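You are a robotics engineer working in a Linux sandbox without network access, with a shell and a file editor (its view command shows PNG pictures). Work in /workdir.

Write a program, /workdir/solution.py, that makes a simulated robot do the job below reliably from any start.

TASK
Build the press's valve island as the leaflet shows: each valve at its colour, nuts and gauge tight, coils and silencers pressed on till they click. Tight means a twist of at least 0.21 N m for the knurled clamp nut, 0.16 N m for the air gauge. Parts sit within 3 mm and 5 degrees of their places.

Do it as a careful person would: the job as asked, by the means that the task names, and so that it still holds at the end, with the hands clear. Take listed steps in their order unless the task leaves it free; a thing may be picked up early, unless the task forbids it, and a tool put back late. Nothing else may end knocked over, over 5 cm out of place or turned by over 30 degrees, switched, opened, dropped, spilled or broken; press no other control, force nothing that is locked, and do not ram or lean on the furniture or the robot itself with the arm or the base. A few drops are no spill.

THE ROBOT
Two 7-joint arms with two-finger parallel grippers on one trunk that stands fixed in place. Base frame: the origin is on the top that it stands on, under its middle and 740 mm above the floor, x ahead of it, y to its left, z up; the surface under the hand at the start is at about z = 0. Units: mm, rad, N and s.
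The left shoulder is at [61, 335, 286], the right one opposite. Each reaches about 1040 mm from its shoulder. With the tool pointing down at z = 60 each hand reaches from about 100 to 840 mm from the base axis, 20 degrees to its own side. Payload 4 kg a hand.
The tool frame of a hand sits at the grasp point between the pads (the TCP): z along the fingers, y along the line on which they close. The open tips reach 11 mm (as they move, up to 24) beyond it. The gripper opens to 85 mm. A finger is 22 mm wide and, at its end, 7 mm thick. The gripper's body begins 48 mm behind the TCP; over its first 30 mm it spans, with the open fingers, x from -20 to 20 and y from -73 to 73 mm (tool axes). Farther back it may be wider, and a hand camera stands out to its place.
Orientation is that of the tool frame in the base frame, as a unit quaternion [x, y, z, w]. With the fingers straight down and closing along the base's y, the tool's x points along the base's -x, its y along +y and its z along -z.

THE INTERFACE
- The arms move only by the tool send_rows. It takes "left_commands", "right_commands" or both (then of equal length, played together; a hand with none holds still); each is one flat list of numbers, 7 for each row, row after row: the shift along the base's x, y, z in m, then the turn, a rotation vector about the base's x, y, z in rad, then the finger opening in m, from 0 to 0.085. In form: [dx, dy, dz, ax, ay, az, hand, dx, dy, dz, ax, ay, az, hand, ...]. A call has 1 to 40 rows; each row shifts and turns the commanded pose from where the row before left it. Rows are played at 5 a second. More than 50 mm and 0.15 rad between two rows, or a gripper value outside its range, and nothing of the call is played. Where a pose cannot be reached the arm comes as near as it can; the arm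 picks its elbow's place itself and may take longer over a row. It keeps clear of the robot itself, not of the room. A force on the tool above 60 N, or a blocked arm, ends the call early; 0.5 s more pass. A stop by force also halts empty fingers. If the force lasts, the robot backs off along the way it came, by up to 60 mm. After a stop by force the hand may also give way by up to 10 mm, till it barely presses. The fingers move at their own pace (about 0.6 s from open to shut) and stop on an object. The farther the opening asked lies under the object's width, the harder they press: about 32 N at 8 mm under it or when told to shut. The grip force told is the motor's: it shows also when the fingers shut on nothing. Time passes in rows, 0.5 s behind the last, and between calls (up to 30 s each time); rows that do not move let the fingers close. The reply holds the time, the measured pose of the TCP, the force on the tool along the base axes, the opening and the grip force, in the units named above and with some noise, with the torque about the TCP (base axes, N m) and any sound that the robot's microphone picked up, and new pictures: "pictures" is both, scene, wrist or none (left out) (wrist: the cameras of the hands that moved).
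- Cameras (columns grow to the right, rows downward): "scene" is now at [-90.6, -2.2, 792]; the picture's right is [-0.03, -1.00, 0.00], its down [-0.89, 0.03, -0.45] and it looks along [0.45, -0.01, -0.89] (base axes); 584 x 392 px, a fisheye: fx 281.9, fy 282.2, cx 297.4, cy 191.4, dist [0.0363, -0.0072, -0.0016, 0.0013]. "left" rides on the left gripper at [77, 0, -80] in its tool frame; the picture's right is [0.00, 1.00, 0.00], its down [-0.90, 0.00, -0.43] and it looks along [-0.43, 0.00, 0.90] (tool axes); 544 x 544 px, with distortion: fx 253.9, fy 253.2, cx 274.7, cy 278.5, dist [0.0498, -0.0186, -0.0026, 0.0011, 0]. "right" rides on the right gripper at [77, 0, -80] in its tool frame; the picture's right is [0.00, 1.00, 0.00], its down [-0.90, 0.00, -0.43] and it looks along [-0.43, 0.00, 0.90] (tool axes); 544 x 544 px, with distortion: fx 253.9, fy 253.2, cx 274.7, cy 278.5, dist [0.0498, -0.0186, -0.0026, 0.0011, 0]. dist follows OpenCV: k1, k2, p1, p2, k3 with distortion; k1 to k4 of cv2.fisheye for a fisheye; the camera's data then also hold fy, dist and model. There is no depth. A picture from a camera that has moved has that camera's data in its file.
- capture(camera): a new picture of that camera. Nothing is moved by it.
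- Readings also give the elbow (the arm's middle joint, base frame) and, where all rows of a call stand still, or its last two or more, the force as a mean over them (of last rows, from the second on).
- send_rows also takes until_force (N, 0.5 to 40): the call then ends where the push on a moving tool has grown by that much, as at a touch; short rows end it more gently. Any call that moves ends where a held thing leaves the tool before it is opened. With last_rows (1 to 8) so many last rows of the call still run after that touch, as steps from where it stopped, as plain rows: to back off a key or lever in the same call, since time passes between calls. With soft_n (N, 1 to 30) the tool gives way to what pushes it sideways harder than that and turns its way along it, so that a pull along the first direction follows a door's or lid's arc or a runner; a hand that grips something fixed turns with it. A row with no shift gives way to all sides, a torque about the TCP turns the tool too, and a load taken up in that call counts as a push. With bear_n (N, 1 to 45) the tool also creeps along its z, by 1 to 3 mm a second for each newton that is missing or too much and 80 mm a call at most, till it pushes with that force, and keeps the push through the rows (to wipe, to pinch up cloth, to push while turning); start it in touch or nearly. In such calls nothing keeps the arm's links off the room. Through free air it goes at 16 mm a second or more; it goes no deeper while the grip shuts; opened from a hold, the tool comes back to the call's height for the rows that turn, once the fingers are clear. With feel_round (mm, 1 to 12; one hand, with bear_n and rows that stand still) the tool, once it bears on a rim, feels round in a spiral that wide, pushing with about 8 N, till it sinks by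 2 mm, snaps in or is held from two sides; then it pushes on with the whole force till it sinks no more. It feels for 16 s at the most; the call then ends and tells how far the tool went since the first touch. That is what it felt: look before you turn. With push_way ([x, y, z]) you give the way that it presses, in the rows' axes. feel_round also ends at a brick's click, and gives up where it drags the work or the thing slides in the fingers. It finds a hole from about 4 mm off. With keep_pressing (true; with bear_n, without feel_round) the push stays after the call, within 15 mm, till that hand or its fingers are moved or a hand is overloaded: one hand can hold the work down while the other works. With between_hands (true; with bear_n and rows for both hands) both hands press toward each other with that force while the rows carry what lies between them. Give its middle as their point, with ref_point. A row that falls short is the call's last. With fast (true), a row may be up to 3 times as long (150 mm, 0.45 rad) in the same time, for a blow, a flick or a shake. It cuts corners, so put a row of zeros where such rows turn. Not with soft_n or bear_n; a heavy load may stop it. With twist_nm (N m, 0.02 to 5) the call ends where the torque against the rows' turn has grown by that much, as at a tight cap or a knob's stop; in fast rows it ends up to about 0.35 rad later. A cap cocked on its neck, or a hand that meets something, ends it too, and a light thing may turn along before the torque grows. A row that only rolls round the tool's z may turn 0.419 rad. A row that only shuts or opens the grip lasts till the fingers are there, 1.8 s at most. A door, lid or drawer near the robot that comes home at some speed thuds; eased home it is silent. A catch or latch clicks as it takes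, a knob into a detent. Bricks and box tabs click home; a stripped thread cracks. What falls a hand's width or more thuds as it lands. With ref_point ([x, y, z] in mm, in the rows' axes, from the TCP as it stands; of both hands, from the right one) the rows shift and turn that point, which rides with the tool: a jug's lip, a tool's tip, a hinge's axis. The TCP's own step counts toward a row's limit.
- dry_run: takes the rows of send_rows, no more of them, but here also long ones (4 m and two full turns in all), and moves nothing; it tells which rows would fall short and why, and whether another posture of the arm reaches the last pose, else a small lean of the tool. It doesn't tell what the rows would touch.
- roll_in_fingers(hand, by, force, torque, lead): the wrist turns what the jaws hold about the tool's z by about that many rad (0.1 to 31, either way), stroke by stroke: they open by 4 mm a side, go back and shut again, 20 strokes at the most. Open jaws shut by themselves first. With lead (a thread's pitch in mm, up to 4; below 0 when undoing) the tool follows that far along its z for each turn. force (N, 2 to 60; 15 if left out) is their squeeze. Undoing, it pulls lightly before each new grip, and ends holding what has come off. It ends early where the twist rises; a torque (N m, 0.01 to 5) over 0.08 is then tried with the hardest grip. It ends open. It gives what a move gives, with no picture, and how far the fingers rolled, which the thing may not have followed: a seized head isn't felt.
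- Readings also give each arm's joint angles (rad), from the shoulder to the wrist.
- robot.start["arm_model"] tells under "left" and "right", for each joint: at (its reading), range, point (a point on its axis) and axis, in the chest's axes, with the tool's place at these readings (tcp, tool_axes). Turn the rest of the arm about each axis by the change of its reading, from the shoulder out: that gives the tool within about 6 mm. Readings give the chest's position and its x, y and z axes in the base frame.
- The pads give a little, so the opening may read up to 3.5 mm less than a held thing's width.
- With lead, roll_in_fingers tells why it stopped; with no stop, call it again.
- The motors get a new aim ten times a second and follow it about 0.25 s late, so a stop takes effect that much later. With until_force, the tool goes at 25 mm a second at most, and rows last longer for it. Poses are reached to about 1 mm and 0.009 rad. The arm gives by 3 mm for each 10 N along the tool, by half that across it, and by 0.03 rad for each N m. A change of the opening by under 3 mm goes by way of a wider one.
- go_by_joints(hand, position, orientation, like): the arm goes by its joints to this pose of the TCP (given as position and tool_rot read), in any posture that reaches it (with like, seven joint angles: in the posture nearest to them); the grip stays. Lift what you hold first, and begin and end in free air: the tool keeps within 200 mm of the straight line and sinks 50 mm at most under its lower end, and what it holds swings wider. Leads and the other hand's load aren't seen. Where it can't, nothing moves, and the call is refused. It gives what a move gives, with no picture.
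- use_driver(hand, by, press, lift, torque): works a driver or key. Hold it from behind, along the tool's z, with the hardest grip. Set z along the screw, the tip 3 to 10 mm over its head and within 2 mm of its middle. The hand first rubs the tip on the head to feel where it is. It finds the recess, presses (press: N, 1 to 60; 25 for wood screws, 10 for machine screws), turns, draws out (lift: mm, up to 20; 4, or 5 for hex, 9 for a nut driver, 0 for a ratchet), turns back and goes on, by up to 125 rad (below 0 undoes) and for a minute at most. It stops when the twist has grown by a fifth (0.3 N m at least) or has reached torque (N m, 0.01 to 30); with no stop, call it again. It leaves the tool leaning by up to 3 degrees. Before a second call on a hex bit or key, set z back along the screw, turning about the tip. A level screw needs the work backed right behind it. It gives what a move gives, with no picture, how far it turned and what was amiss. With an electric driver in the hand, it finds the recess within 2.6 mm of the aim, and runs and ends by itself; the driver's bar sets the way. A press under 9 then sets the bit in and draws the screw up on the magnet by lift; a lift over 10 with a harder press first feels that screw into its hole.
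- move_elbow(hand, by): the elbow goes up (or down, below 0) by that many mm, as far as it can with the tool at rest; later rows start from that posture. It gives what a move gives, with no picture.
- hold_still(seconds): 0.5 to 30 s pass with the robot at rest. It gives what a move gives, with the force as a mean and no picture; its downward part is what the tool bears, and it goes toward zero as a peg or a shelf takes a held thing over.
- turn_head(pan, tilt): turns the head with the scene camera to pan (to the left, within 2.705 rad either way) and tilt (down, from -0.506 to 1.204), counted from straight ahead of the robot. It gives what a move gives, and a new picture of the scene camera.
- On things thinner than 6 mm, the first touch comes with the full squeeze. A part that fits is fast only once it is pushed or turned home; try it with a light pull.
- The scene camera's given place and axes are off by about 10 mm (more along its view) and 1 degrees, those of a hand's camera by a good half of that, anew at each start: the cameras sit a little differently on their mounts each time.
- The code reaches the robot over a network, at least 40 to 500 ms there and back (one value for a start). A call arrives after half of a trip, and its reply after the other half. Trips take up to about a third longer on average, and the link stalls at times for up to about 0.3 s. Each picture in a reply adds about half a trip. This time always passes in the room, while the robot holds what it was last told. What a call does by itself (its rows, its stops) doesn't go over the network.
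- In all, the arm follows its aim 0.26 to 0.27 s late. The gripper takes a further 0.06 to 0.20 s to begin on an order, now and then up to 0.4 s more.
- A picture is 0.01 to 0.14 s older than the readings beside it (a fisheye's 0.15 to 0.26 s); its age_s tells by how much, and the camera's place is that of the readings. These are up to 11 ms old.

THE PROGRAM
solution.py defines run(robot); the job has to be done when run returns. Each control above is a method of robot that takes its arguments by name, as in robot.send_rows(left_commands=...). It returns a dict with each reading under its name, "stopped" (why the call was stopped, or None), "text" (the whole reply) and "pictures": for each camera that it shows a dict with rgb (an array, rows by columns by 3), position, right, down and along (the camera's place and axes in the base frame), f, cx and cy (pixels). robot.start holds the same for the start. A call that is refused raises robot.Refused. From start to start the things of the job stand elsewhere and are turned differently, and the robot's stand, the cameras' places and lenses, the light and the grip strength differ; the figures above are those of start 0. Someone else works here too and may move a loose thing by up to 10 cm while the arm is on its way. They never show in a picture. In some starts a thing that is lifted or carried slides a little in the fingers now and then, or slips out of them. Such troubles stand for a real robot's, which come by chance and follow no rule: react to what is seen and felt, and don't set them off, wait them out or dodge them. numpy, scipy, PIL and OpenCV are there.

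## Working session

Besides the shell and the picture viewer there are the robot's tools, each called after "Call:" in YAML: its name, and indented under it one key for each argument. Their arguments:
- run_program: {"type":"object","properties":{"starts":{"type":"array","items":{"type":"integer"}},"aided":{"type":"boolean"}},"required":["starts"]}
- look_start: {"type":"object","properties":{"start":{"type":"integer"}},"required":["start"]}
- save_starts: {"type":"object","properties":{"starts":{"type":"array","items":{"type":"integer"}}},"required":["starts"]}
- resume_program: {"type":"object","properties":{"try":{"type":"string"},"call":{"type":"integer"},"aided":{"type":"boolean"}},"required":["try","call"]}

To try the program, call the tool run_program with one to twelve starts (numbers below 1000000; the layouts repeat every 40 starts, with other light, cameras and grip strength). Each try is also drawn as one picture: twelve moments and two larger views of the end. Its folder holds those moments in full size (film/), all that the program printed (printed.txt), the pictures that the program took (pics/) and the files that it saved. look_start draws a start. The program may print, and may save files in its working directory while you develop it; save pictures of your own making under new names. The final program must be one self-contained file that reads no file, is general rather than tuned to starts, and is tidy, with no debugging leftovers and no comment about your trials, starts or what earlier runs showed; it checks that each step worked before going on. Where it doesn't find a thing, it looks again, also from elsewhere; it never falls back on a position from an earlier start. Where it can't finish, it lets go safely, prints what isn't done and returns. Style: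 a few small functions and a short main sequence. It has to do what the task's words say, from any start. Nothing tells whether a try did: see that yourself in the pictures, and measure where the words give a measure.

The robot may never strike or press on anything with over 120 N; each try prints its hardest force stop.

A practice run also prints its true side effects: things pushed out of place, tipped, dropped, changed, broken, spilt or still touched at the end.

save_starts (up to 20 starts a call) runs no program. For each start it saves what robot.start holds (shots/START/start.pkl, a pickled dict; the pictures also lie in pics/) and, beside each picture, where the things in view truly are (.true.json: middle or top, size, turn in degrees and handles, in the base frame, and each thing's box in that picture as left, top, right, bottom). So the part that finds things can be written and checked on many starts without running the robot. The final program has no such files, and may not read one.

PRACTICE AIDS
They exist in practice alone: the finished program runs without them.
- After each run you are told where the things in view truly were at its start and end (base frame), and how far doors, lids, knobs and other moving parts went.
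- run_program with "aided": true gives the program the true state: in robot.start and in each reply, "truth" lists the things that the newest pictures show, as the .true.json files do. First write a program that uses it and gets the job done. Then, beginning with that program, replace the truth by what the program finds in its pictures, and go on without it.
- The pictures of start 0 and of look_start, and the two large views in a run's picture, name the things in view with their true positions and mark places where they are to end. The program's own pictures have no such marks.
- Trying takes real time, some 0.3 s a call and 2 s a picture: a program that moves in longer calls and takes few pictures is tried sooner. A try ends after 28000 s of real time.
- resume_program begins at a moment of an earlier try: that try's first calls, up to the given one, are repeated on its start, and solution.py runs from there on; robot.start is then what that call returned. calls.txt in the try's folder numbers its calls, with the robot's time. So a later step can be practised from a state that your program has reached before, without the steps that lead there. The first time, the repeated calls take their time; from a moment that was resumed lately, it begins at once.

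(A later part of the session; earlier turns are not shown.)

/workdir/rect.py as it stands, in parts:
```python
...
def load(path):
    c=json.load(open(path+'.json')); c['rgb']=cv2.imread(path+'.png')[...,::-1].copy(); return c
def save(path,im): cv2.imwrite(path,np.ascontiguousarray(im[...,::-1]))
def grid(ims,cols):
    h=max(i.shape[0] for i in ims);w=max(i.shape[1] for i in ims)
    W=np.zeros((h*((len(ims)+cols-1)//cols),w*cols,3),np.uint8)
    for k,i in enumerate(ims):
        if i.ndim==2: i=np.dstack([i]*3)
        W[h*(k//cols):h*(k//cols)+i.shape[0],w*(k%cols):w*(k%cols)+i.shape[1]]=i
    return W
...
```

```bash
cd /workdir; ls; cat lib1.py
```

```text
ba.py
ba2.py
cal_left.pkl
cal_right.pkl
lib0.py
lib1.py
lst.py
mont.py
pics
rect.py
runs
shots
solution.py
start0
t1.py
t2.py
t3.py
t4.py
t5.py
views0.pkl
import numpy as np, cv2, json, pickle
from scipy.spatial.transform import Rotation as Rot
DOWN = Rot.from_quat([0,1,0,0])
CAL={'right':[-8.0,-6.6,1.0,-8e-4,7.6e-3,-1.1e-2],'left':[-2.86,2.3,-4.4,5.4e-3,-6.1e-3,1e-2]}
LOG=[]
def wrap(a): return (a+np.pi)%(2*np.pi)-np.pi
def down(yaw=0., pitch=0.):
    return Rot.from_euler('z',yaw,degrees=True)*Rot.from_euler('y',-pitch,degrees=True)*DOWN
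def tip(g): return np.sqrt(57.15**2-(g/2-4.9)**2)-32
class Arm:
    def __init__(s, robot, name):
        s.robot, s.name = robot, name; s.side=1 if name=='left' else -1; s.S=np.array([60,330*s.side,286.])
        s.take(robot.start); s.gap=min(85,s.r[name+'_finger_gap'])
    def take(s,r):
        s.r=r; s.p = np.array(r[s.name+'_position'],float); s.R = Rot.from_quat(r[s.name+'_tool_rot']); s.q=np.array(r[s.name+'_joint angles']); return r
    def show(s,tag=''):
        r=s.r;n=s.name
        print(tag,r['t'],r[n+'_position'],np.round((s.R*DOWN.inv()).as_euler('xyz',degrees=True),1).tolist(),'F',r[n+'_force'],'gap',r[n+'_finger_gap'],(r['stopped'] or '')[27:70],[l[:90] for l in r['text'].split('\n') if not l.startswith(('t:','stopped','left_','right_','chest','head p','pictures','left joints','right joints'))])
    def send(s,rows,**kw):
        return s.take(s.robot.send_rows(**{s.name+'_commands':[float(x) for d,w in rows for x in [*(np.array(d)/1000),*w,s.gap/1000]]}, **kw))
    def rows(s,d=(0,0,0),w=(0,0,0),n=1,still=0,gap=None,**kw):
        if gap is not None: s.gap=gap
        return s.send([(np.array(d)/n,np.array(w)/n)]*n+[((0,0,0),(0,0,0))]*still,**kw)
    def polar(s,p,R):
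        z=R.apply([0,0,1]); ax=np.cross([0,0,-1],z); n=np.linalg.norm(ax); lean=ax/max(n,1e-9)*np.arctan2(n,-z[2])
        yaw=(Rot.from_rotvec(-lean)*R*DOWN.inv()).as_rotvec()[2]
        w=p-309*z-s.S; az=np.arctan2(w[1],w[0])
        return np.array([np.hypot(w[0],w[1]),az,p[2],*Rot.from_euler('z',-az).apply(lean)[:2],wrap(yaw-az-np.pi)])
    def cart(s,c):
        R=Rot.from_euler('z',c[1])*Rot.from_rotvec([c[3],c[4],0])*Rot.from_euler('z',c[5]+np.pi)*DOWN
        p=s.S+c[0]*np.array([np.cos(c[1]),np.sin(c[1]),0])+309*R.apply([0,0,1]); p[2]=c[2]
        return p,R
    def travel(s,p,R,gap=None):
        if gap is not None: s.gap=gap
        a,b=s.polar(s.p,s.R),s.polar(np.array(p,float),R); a[5]=-s.side*s.q[6]+wrap(a[5]+s.side*s.q[6])
        for n in range(1,100):
            P=[s.cart(a+(b-a)*k/n) for k in range(n+1)]
            rows=[(v[0]-u[0],(v[1]*u[1].inv()).as_rotvec()) for u,v in zip(P,P[1:])]
            if all(np.linalg.norm(d)<48 and np.linalg.norm(w)<.145 for d,w in rows): break
        for k in range(0,n,40): s.send(rows[k:k+40])
        pass
        s.go(p,R,first=1)
    def go(s, p=None, R=None, gap=None, step=45., tol=3, first=0, **kw):
        p = s.p if p is None else np.array(p,float); R = s.R if R is None else R
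        for k in range(first,6):
            d = p-s.p; w = (R*s.R.inv()).as_rotvec()
            if k and np.linalg.norm(d)<tol and np.linalg.norm(w)<tol*0.012: break
            n = max(1,int(np.ceil(max(np.linalg.norm(d)/step, np.linalg.norm(w)/0.14))))
            g=0.7 if np.linalg.norm(d)<2.5 else 1
            s.rows(d*g,w*g,n,still=1,gap=gap,**kw)
            if s.r['stopped']: s.show('STOP'); break
        if np.linalg.norm(p-s.p)>5: s.show('SHORT'); raise RuntimeError
        return s.r
    def snap(s,tag=''):
        r=s.rows(n=2,pictures='wrist'); c=dict(r['pictures'][s.name]); x=np.array(CAL[s.name])
        A=Rot.from_matrix(np.array([c['right'],c['down'],c['along']]).T).as_matrix(); B=A@Rot.from_rotvec(x[3:]).as_matrix()
        c.update(position=s.p+s.R.apply([77,0,-80])+A@x[:3],right=B[:,0],down=B[:,1],along=B[:,2])
        LOG.append(dict(tag=tag,hand=s.name,cam=c,p=s.p,R=s.R,gap=r[s.name+'_finger_gap'],truth=r.get('truth'),r={k:v for k,v in r.items() if k!='pictures'}))
        pickle.dump(LOG,open('log.pkl','wb'))
def truth(a,name,near):
    a.snap('find'); T=[t for t in a.r['truth'] if name in t['name']]
    t=min(T,key=lambda t:np.hypot(*(np.array(t['centre'][:2])-near))); print('truth',t['name'],t['centre'],t['yaw'],t['tilt']); return t
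def pick(a,x,y,ztip,yaw,w,opening=14):
    z=ztip+tip(w)
    a.travel([x,y,170],down(yaw),gap=w+opening); a.go([x,y,z+70]); a.snap('pre'); a.go([x,y,z],tol=1.0); a.rows(gap=max(0,w-10),n=4); a.show('grip')
    a.go([a.p[0],a.p[1],170]); a.snap('held')
def put(a,x,y,zseat,rise,yaw,w,force=8):
    a.travel([x,y,170],down(yaw)); a.go([x,y,zseat+rise+4],tol=0.7); a.snap('above'); a.show('above (seat %.1f)'%zseat)
    a.rows([0,0,-rise-8],n=int(rise/2+4),until_force=4); a.show('touch')
    if a.p[2]>zseat+1:
        a.rows(n=3,bear_n=force,feel_round=3); a.show('feel')
    if a.p[2]>zseat+1:
        a.rows(n=8,bear_n=force,soft_n=2); a.show('bear')
    a.rows(gap=w+10,n=3); a.go([a.p[0],a.p[1],170]); a.snap('end')
```

```bash
cd /workdir; cat rect.py; cat ba2.py; cat lst.py; cat t3.py; ls runs runs/012_start0 runs/012_start0/*
```

```text
import numpy as np, cv2, pickle, json
def project(cam, P):
    P=np.asarray(P,float); d=P-np.array(cam['position'])
    x=d@np.array(cam['right']); y=d@np.array(cam['down']); z=d@np.array(cam['along'])
    k=cam['dist']
    if cam['model']=='fisheye':
        r=np.hypot(x,y); th=np.arctan2(r,z); t2=th*th
        s=th*(1+t2*(k[0]+t2*(k[1]+t2*(k[2]+t2*k[3]))))/np.maximum(r,1e-9)
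        a,b=x*s,y*s
    else:
        z=np.maximum(z,1e-3); x=x/z;y=y/z;r2=np.minimum(x*x+y*y,3.0); s=1+r2*(k[0]+r2*k[1])
        a=x*s+2*k[2]*x*y+k[3]*(r2+2*x*x); b=y*s+k[2]*(r2+2*y*y)+2*k[3]*x*y
    return np.stack([cam['cx']+cam['f']*a,cam['cy']+cam['fy']*b],-1)
def top(cam,z,x0,x1,y0,y1,res):
    xs=np.arange(x1,x0,-res); ys=np.arange(y1,y0,-res)
    X,Y=np.meshgrid(xs,ys,indexing='ij')
    uv=project(cam,np.stack([X,Y,np.full_like(X,z,dtype=float)],-1)).astype(np.float32)
    return cv2.remap(cam['rgb'],uv[...,0],uv[...,1],cv2.INTER_CUBIC)
def load(path):
    c=json.load(open(path+'.json')); c['rgb']=cv2.imread(path+'.png')[...,::-1].copy(); return c
def save(path,im): cv2.imwrite(path,np.ascontiguousarray(im[...,::-1]))
def grid(ims,cols):
    h=max(i.shape[0] for i in ims);w=max(i.shape[1] for i in ims)
    W=np.zeros((h*((len(ims)+cols-1)//cols),w*cols,3),np.uint8)
    for k,i in enumerate(ims):
        if i.ndim==2: i=np.dstack([i]*3)
        W[h*(k//cols):h*(k//cols)+i.shape[0],w*(k%cols):w*(k%cols)+i.shape[1]]=i
    return W
def plane(cam,o,u,v,ur,vr,res,tick=10):
    """picture of the plane o+a*u+b*v (a to the right, b up) with ticks"""
    a=np.arange(ur[0],ur[1],res); b=np.arange(vr[1],vr[0],-res)
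    A,B=np.meshgrid(a,b)
    P=np.array(o,float)+A[...,None]*np.array(u,float)+B[...,None]*np.array(v,float)
    uv=project(cam,P).astype(np.float32)
    im=cv2.remap(np.ascontiguousarray(cam['rgb']),uv[...,0],uv[...,1],cv2.INTER_CUBIC)
    im=(255*(im/255.)**0.7).astype(np.uint8)
    for t in range(int(np.ceil(ur[0]/tick))*tick,int(ur[1]),tick):
        x=int((t-ur[0])/res); cv2.putText(im,str(t),(x-8,im.shape[0]-4),0,.4,(255,255,0))
        for s in range(int(np.ceil(vr[0]/tick))*tick,int(vr[1]),tick): cv2.circle(im,(x,int((vr[1]-s)/res)),1,(255,0,255),-1)
    for t in range(int(np.ceil(vr[0]/tick))*tick,int(vr[1]),tick): cv2.putText(im,str(t),(0,int((vr[1]-t)/res)+4),0,.4,(255,255,0))
    return im
def facing(cam,p,ur,vr,res,tick=10):
    d=np.array([p[0],p[1],0.])-cam['position']; u=np.array([d[1],-d[0],0]); u/=np.linalg.norm(u)
    return plane(cam,[p[0],p[1],0],u,[0,0,1],ur,vr,res,tick)
from ba import *
def rays(c,uv):
    K=np.array([[c['f'],0,c['cx']],[0,c['fy'],c['cy']],[0,0,1]])
    n=cv2.undistortPointsIter(np.asarray(uv,float).reshape(-1,1,2),K,np.array(c['dist']),None,None,(3,30,1e-9)).reshape(-1,2)
    return np.c_[n,np.ones(len(n))]@axes(c).T
def edges(c,m,hx,hy):
    P=[];N=[]
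    for s in (-1,1):
        for t in np.arange(-165,166,10): P.append([s*hx,t,0]);N.append([s,0,0])
        for t in np.arange(-36,37,6): P.append([t,s*hy,0]);N.append([0,s,0])
    P,N=np.array(P,float),np.array(N,float)
    t=np.arange(-4,4.01,.1)
    uv=project(c,place(m,(P[:,None]+N[:,None]*t[:,None]).reshape(-1,3))).reshape(len(P),len(t),2).astype(np.float32)
    g=cv2.remap(c['rgb'].astype(np.float32).mean(2),uv[...,0],uv[...,1],cv2.INTER_CUBIC)
    d=-ndi.gaussian_filter1d(g,5,axis=1,order=1); k=d.argmax(1)
    ok=(g[:,:10].mean(1)>170)&(g[:,-10:].mean(1)<0.8*g[:,:10].mean(1))&(g[:,-10:].mean(1)>60)&(abs(k-40)<28)&(uv.min((1,2))>3)&(uv.max((1,2))<540)
    return uv[np.arange(len(P)),k][ok],N[ok]
if __name__=='__main__':
  L=pickle.load(open('runs/006_start0/log.pkl','rb')); out={}
  for hand in ['right','left']:
    V=[l for l in L[:26] if l['hand']==hand][(hand=='left'):]
    m,x=pickle.load(open(f'cal_{hand}.pkl','rb')); h=np.array([44.,176])
    for it in range(3):
        O=[holes(corr(l['cam'],x,1,l),m,6)[0] for l in V]; E=[edges(corr(l['cam'],x,1,l),m,*h) for l in V]
        def f(v):
            out=[]
            for l,o,(uv,N) in zip(V,O,E):
                c=corr(l['cam'],v[6:],1,l)
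                out.append((project(c,place(v[:4],HOLES[[k for k,_ in o]]))-np.array([u for _,u in o])).ravel())
                d=rays(c,uv); P=c['position']+d*((v[2]-c['position'][2])/d[:,2])[:,None]
                q=Rot.from_euler('z',-v[3]).apply(P-v[:3]); out.append(0.5*((q*N).sum(1)-abs(N[:,:2])@v[4:6]))
            return np.concatenate(out)
        r=least_squares(f,np.r_[m,h,x],loss='cauchy',f_scale=0.2,x_scale='jac'); m,h,x=r.x[:4],r.x[4:6],r.x[6:]
    np.set_printoptions(suppress=True); print(hand,m.round(4),h.round(2),x.round(4).tolist(),np.median(abs(r.fun)))
    out[hand]=[corr(l['cam'],x,1,l) for l in V]
  pickle.dump(out,open('views0.pkl','wb'))
  cams=out['right']+out['left']; ims=[]
  for (fx,fy,z0) in [(275,50,46),(300,-252,48),(250,-252,48),(261,0,96),(261,-200,96),(295,-40,55)]:
    best=None
    for z in np.arange(z0-6,z0+6,.5):
        r=8 if z0<50 else 3
        S=np.array([top(c,z,fx-r,fx+r,fy-r,fy+r,.25) for c in cams],float); v=np.median(abs(S-np.median(S,0)).mean((1,2,3)))
        if best is None or v<best[0]: best=(v,z)
    print(fx,fy,best)
    ims.append(np.median([plane(c,[fx,fy,best[1]],[0,-1,0],[1,0,0],(-14,14),(-14,14),.1,2) for c in cams],0).astype(np.uint8))
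  save('pics/m.png',grid(ims,6))
import json,sys
def things(s):
    seen={}
    for c in ['scene','left','right']:
        d=json.load(open(f'shots/{s}/pics/000_{c}.true.json'))
        for t in d['things']:
            k=(t['name'],tuple(t.get('centre',t.get('top',[]))))
            seen.setdefault(k,t)
    return [seen[k] for k in sorted(seen)]
if __name__=='__main__':
  for s in map(int,sys.argv[1:]):
    print(s,' '.join('%s(%d,%d%s)'%(''.join(w[:2] for w in t['name'].split()[:2]),t['centre'][0],t['centre'][1],(',T%d'%t['tilt'] if t['tilt'] else '')) for t in things(s)))
from rect import *
import sys
L=pickle.load(open(sys.argv[1],'rb'))
idx=[int(a) for a in sys.argv[3:]]
save('pics/m.png',grid([L[i]['cam']['rgb'][::-1,::-1] for i in idx],int(sys.argv[2])))
print([(i,l['tag']) for i,l in enumerate(L)])
runs/012_start0/calls.txt
runs/012_start0/film.png
runs/012_start0/log.pkl
runs/012_start0/printed.txt
runs/012_start0/solution.py

runs:
002_start1
004_start0
005_start0
006_start0
007_start0
008_start0
009_start0
010_start0
011_start0
012_start0

runs/012_start0:
calls.txt
film
film.png
log.pkl
pics
printed.txt
solution.py

runs/012_start0/film:
00_155s.png
01_165s.png
02_174s.png
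03_204s.png
04_215s.png
05_228s.png
06_242s.png
07_319s.png
08_379s.png
09_454s.png
10_479s.png
11_482s.png

runs/012_start0/pics:
124_left.json
124_left.png
132_left.json
132_left.png
137_left.json
137_left.png
145_left.json
145_left.png
150_right.json
150_right.png
153_right.json
153_right.png
159_right.json
159_right.png
161_right.json
161_right.png
162_left.json
162_left.png
166_right.json
166_right.png
178_right.json
178_right.png
179_right.json
179_right.png
183_right.json
183_right.png
189_right.json
189_right.png
198_right.json
198_right.png
208_right.json
208_right.png
209_right.json
209_right.png
```

```bash
cd /workdir; python3 t3.py runs/012_start0/log.pkl 3 0 1 2 3 4 5; cat runs/012_start0/printed.txt | cut -c1-260; tail -30 runs/012_start0/solution.py; cat ba.py
```

```text
[(0, 'pre'), (1, 'held'), (2, 'above'), (3, 'end'), (4, 'find'), (5, 'pre'), (6, 'held'), (7, 'show'), (8, 'nut'), (9, 'above'), (10, 'end'), (11, 'find'), (12, 'pre'), (13, 'held'), (14, 'above'), (15, 'end'), (16, 'find')]
grip 172.1 [473.4, 215.2, 26.1] [0.2, -0.2, 89.0] F [0.7, -0.3, -0.4] gap 18.2  []
above (seat 102.5) 182.2 [260.9, -100.3, 127.3] [0.2, 0.2, 90.1] F [0.5, 0.0, -0.6] gap 18.2  []
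touch 184.0 [260.0, -100.0, 121.8] [0.2, 0.0, 90.0] F [-0.4, -1.0, -0.6] gap 18.2 ): the force on the tool changed by as much []
feel 204.2 [260.4, -100.1, 102.0] [-0.3, 0.7, 92.4] F [-0.6, -2.0, 6.3] gap 18.2  ['the left tool went since the first touch: [-0.3, -1.4, -1.0]']
truth knurled clamp nut [447.0, -262.0, 7.0] 178.0 0
grip 228.2 [446.7, -262.9, 27.3] [-0.1, 0.0, -130.1] F [0.9, -0.4, -0.2] gap 27.6  []
above 239.8 [261.4, -200.6, 127.4] [-0.0, -0.1, -129.8] F [-0.4, 0.1, -1.4] gap 27.6  []
touch 241.6 [260.5, -200.6, 118.7] [-0.2, -0.2, -129.8] F [1.3, -0.8, 1.4] gap 27.6 d): the force on the tool changed by as muc []
feel 249.1 [260.1, -200.5, 117.5] [1.3, 1.4, -131.9] F [0.2, 1.1, 0.1] gap 27.0 d): it sank and bears again, or is held fro ['the right tool went since the first touch: [-0.3, 0.4, -1.1]']
roll 318.4 [260.7, -199.8, 112.7] [1.1, -1.1, -51.9] F [0.3, 0.0, 0.3] gap 40.5  ['fingers rolled: 17.453', 'strokes: 6']
roll 379.0 [260.9, -200.0, 110.1] [1.2, -1.3, -52.1] F [-0.4, -0.7, 0.8] gap 40.5  ['fingers rolled: 12.566', 'strokes: 5']
roll 430.8 [260.8, -199.9, 108.5] [-1.4, 0.2, 99.4] F [0.1, 0.0, -0.5] gap 41.1  to the torque asked for ['fingers rolled: 7.4', 'strokes: 5']
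truth white silencer [388.0, -366.0, 24.0] 134.0 0
grip 448.2 [388.8, -365.6, 53.8] [0.2, -0.4, -90.4] F [-0.3, -0.2, 0.2] gap 15.4  []
above (seat 91.1) 459.7 [300.0, -258.0, 107.4] [0.0, 0.1, -130.1] F [-0.2, -0.3, -0.5] gap 15.4  []
touch 462.5 [300.2, -258.0, 90.1] [0.0, 0.1, -130.2] F [0.8, 2.3, 1.2] gap 15.4 nd): the force on the tool changed by as mu ['heard: snap']
feel 469.2 [299.9, -257.7, 89.9] [0.9, 0.2, -129.6] F [1.4, -0.1, 0.1] gap 15.4 d): it sank and bears again, or is held fro ['the right tool went since the first touch: [-0.4, 0.4, -0.2]']
bear 15 471.0 [299.9, -257.7, 89.8] [0.9, 0.2, -129.6] F [-1.0, -0.5, 14.6] gap 15.4  []
bear 22 472.8 [299.9, -257.7, 89.6] [0.8, 0.3, -129.6] F [-2.4, -0.2, 21.0] gap 15.4  []
bear 30 474.6 [300.3, -257.2, 84.2] [0.8, 0.3, -129.6] F [-1.4, 0.2, 25.0] gap 15.4  []
pull 475.6 [300.3, -257.2, 83.9] [0.7, 0.3, -129.6] F [0.8, -0.1, -0.1] gap 15.4 d): the force on the tool changed by as muc []
truth black coil [251.0, -415.0, 16.0] -66.0 0
    a.rows(n=3,bear_n=10,feel_round=3); a.show('feel')
    for f in (15,22,30):
        a.rows(n=6,bear_n=f); a.show('bear %d'%f)
    a.rows([0,0,4],n=2,until_force=5); a.show('pull')
    a.rows(gap=w+10,n=3); a.go([a.p[0],a.p[1],180]); a.snap('end')
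def held(a,w): return abs(a.r[a.name+'_finger_gap']-w)<4
def run(robot):
    L,R=Arm(robot,'left'),Arm(robot,'right')
    for k in range(2):
        pick(L,473,215,1.5,88.9,18)
        if held(L,18): put(L,261,-100.2,76+1.5+tip(18),20,90,18); break
    L.go([L.p[0],L.p[1],250])
    L.take(robot.go_by_joints(hand='left',position=[380,130,280],orientation=[float(x) for x in down(-90,64).as_quat()]))
    L.go([380,70,200],gap=85)
    def show(t): R.travel([380,-40,200],down(-90)); R.snap('show'); L.snap(t)
    for xy in [(458,-322),(458,-322),(447,-262)]:
        t=truth(R,'nut',xy); pick(R,*t['centre'][:2],3,-130,28)
        if held(R,28): break
    show('nut')
    R.travel([261,-200,180],down(-130)); z=96+3+tip(28); R.go([261,-200.2,z+4],tol=.7); R.snap('above'); R.show('above')
    R.rows([0,0,-14],n=7,until_force=4); R.show('touch')
    if held(R,28):
      R.rows(n=3,bear_n=8,feel_round=3); R.show('feel')
      for k in range(3):
        R.take(robot.roll_in_fingers(hand='right',by=31,force=15,torque=0.3,lead=1.25)); R.show('roll')
        if R.r['stopped']: break
    R.gap=45; R.go([R.p[0],R.p[1],180]); R.snap('end')
    t=truth(R,'silen',(388,-366)); pick(R,*t['centre'][:2],28,-90,16)
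    press(R,300.1,-257.9,38+28+tip(16),12,-130,16)
    t=truth(R,'coil',(251,-415)); R.go([400,-350,180]) 
from rect import *
import sys
from scipy.spatial.transform import Rotation as Rot
from scipy.optimize import least_squares
from scipy import ndimage as ndi
def axes(c): return np.array([c['right'],c['down'],c['along']]).T
def corr(c,x,mode=0,l=None):
    A=Rot.from_matrix(axes(c)).as_matrix(); p=np.array(c['position'])
    if mode==1:
        R=Rot.from_quat(l['q']); p=np.array(l['p'])+R.apply([77,0,-80])
    B=A@Rot.from_rotvec(x[3:6]).as_matrix()
    d=dict(c); d.update(position=p+A@x[:3],right=B[:,0],down=B[:,1],along=B[:,2])
    if len(x)>6: d.update(f=c['f']+x[6],fy=c['fy']+x[7],cx=c['cx']+x[8],cy=c['cy']+x[9])
    return d
HOLES=np.array([[x,y,0.] for y in (60,20,-20,-60) for x in (-10,0,10)])
def place(m,P): return Rot.from_euler('z',m[3]).apply(P)+m[:3]
def patch(c,m,hx,hy,res):
    X,Y=np.meshgrid(np.arange(-hx,hx+res/2,res),np.arange(-hy,hy+res/2,res),indexing='ij')
    uv=project(c,place(m,np.stack([X,Y,0*X],-1).reshape(-1,3))).reshape(X.shape+(2,)).astype(np.float32)
    g=c['rgb'].astype(np.float32).mean(2)
    return cv2.remap(g,uv[...,0],uv[...,1],cv2.INTER_CUBIC),X,Y
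def holes(c,m,rng):
    res=0.5
    g,X,Y=patch(c,m,20+rng,70+rng,res)
    x,y=np.meshgrid(np.arange(-20,20.1,res),np.arange(-70,70.1,res),indexing='ij')
    T=np.ones_like(x,np.float32)
    for h in HOLES: T[np.hypot(x-h[0],y-h[1])<3.2]=0
    T=cv2.GaussianBlur(T,(0,0),2)
    s=cv2.matchTemplate(g,T,cv2.TM_CCOEFF_NORMED); i,j=np.unravel_index(s.argmax(),s.shape)
    off=np.array([i*res-rng,j*res-rng,0]); out=[]
    for k,h in enumerate(HOLES):
        q=h+off
        for it in range(6):
            r=np.hypot(X-q[0],Y-q[1]); bg=np.median(g[(r>4.5)&(r<6)]); lo=g[r<2].mean()
            w=np.clip((bg-g)/(bg-lo)-0.25,0,0.6)*(r<4.8)
            q=np.array([(w*X).sum(),(w*Y).sum(),0])/(w.sum()+1e-9)
        d=(bg-g)/(bg-lo)
        ring=d[(r>4.2)&(r<4.9)]; core=d[r<2.3]
        if lo<0.6*bg and ring.max()<0.35 and core.min()>0.6: out.append((k,project(c,place(m,q))))
    return out,s.max()
if __name__=='__main__':
  L=pickle.load(open(sys.argv[1],'rb'))
  for hand in ['right','left']:
    V=[l for l in L[:26] if l['hand']==hand]
    x=np.zeros(6); m=np.array([273,-92,40,0.])
    for it in range(3):
        O=[holes(corr(l['cam'],x),m,18 if it==0 else 6) for l in V]
        def f(v,mode=0):
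            return np.concatenate([(project(corr(l['cam'],v[4:],mode,l),place(v[:4],HOLES[[k for k,_ in o]]))-np.array([u for _,u in o])).ravel() for l,(o,s) in zip(V,O) if o])
        r=least_squares(f,np.r_[m,x],loss='soft_l1',f_scale=0.3,x_scale='jac'); m,x=r.x[:4],r.x[4:]
    print(hand,[len(o) for o,s in O]); 
    for mode,extra in [(0,0),(1,0),(0,4)]:
        r=least_squares(f,np.r_[m,x,np.zeros(extra)],args=(mode,),loss='soft_l1',f_scale=0.3,x_scale='jac')
        print(mode,np.round(r.x,4),'rms',np.sqrt(np.mean(r.fun**2)), 'sd',np.round(np.sqrt(np.diag(np.linalg.inv(r.jac.T@r.jac)))*0.1,4))
    e=f(np.r_[m,x]).reshape(-1,2); n=0
    for o,s in O: print(np.round(e[n:n+len(o)].mean(0),2),np.round(e[n:n+len(o)].std(0),2),end='; '); n+=len(o)
    print()
    pickle.dump((m,x),open(f'cal_{hand}.pkl','wb'))
```

View /workdir/pics/m.png

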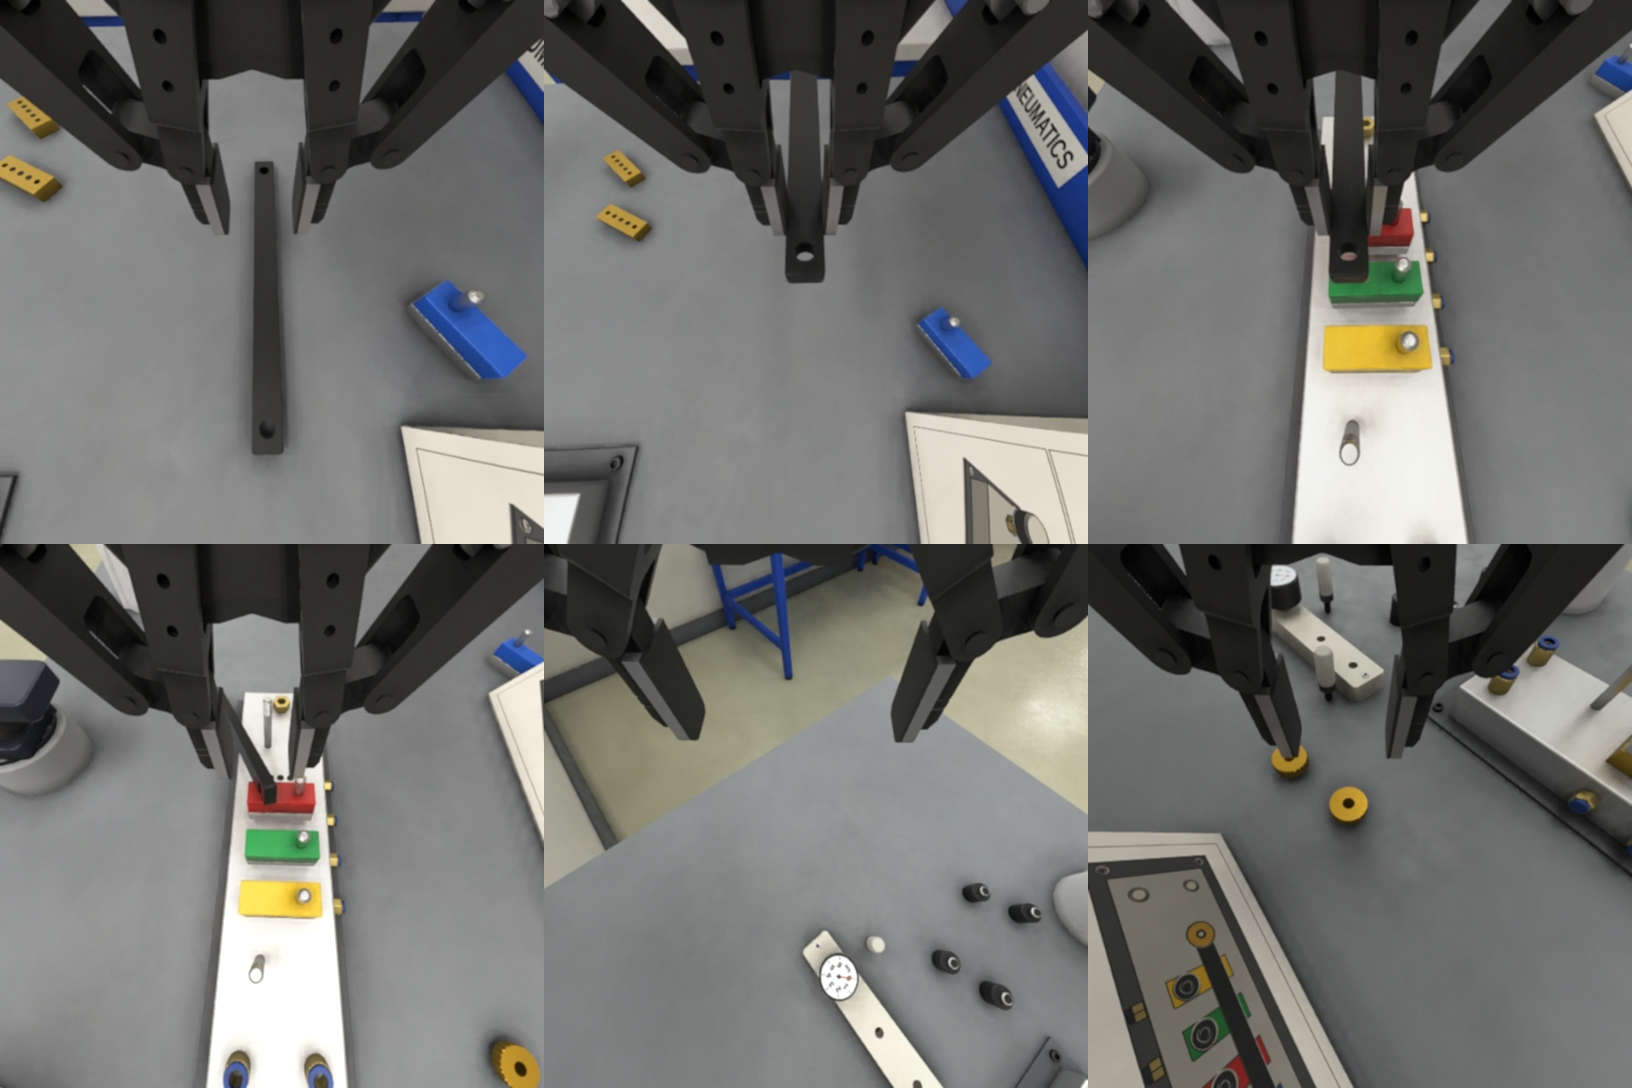

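View /workdir/start0/pics/000_scene.png

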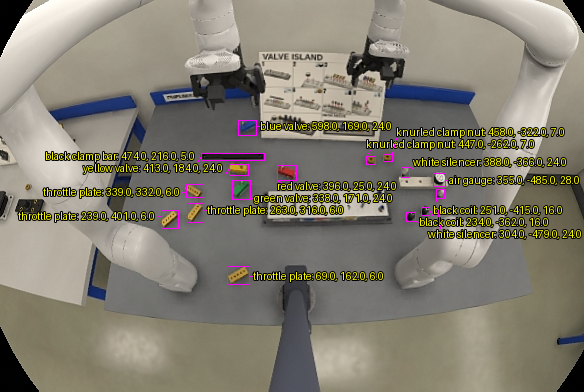

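```bash
cd /workdir
python3 - <<'E'
from rect import *
ims=[]
for s in range(12):
    c=load(f'shots/{s}/pics/000_scene'); ims.append(c['rgb'][20:330,30:560])
save('pics/m.png',grid(ims,3))
import pickle
L=pickle.load(open('runs/012_start0/log.pkl','rb'))
for l in L[:3]:
    print(l['tag'],l['p'],[(t['name'],t['centre'],t['yaw'],t['tilt']) for t in l['truth'] if 'bar' in t['name']])
print(L[0]['truth'][0])
E
cat runs/012_start0/calls.txt | sed -n 110,140p | cut -c1-200
```

```text
pre [472.9 215.8  98.5] [('black clamp bar', [474.0, 217.0, 5.0], -91.0, 0)]
held [473.4 213.9 169.1] [('black clamp bar', [475.0, 291.0, 148.0], -91.0, 0)]
above [ 260.9 -100.3  127.3] [('black clamp bar', [261.0, -23.0, 104.0], -90.0, 1)]
{'name': 'throttle plate', 'centre': [263.0, 316.0, 6.0], 'size': [22.0, 56.0, 12.0], 'yaw': -120.0, 'tilt': 0, 'foot_top_z': [0.0, 12.0]}
110 181.2 s send_rows
111 182.2 s send_rows
112 184.0 s send_rows
113 204.2 s send_rows
114 206.5 s send_rows
115 207.7 s send_rows
116 208.7 s send_rows
117 209.7 s send_rows
118 210.9 s send_rows
119 215.4 s go_by_joints
120 216.8 s send_rows
121 217.8 s send_rows
122 221.0 s send_rows
123 222.2 s send_rows
124 223.4 s send_rows
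125 224.7 s send_rows
126 226.4 s send_rows
127 228.2 s send_rows
128 229.8 s send_rows
129 230.8 s send_rows
130 232.8 s send_rows
131 233.9 s send_rows
132 234.9 s send_rows
133 236.6 s send_rows
134 237.8 s send_rows
135 238.8 s send_rows
136 239.8 s send_rows
137 241.6 s send_rows
138 249.1 s send_rows
139 318.4 s roll_in_fingers
140 379.0 s roll_in_fingers
```

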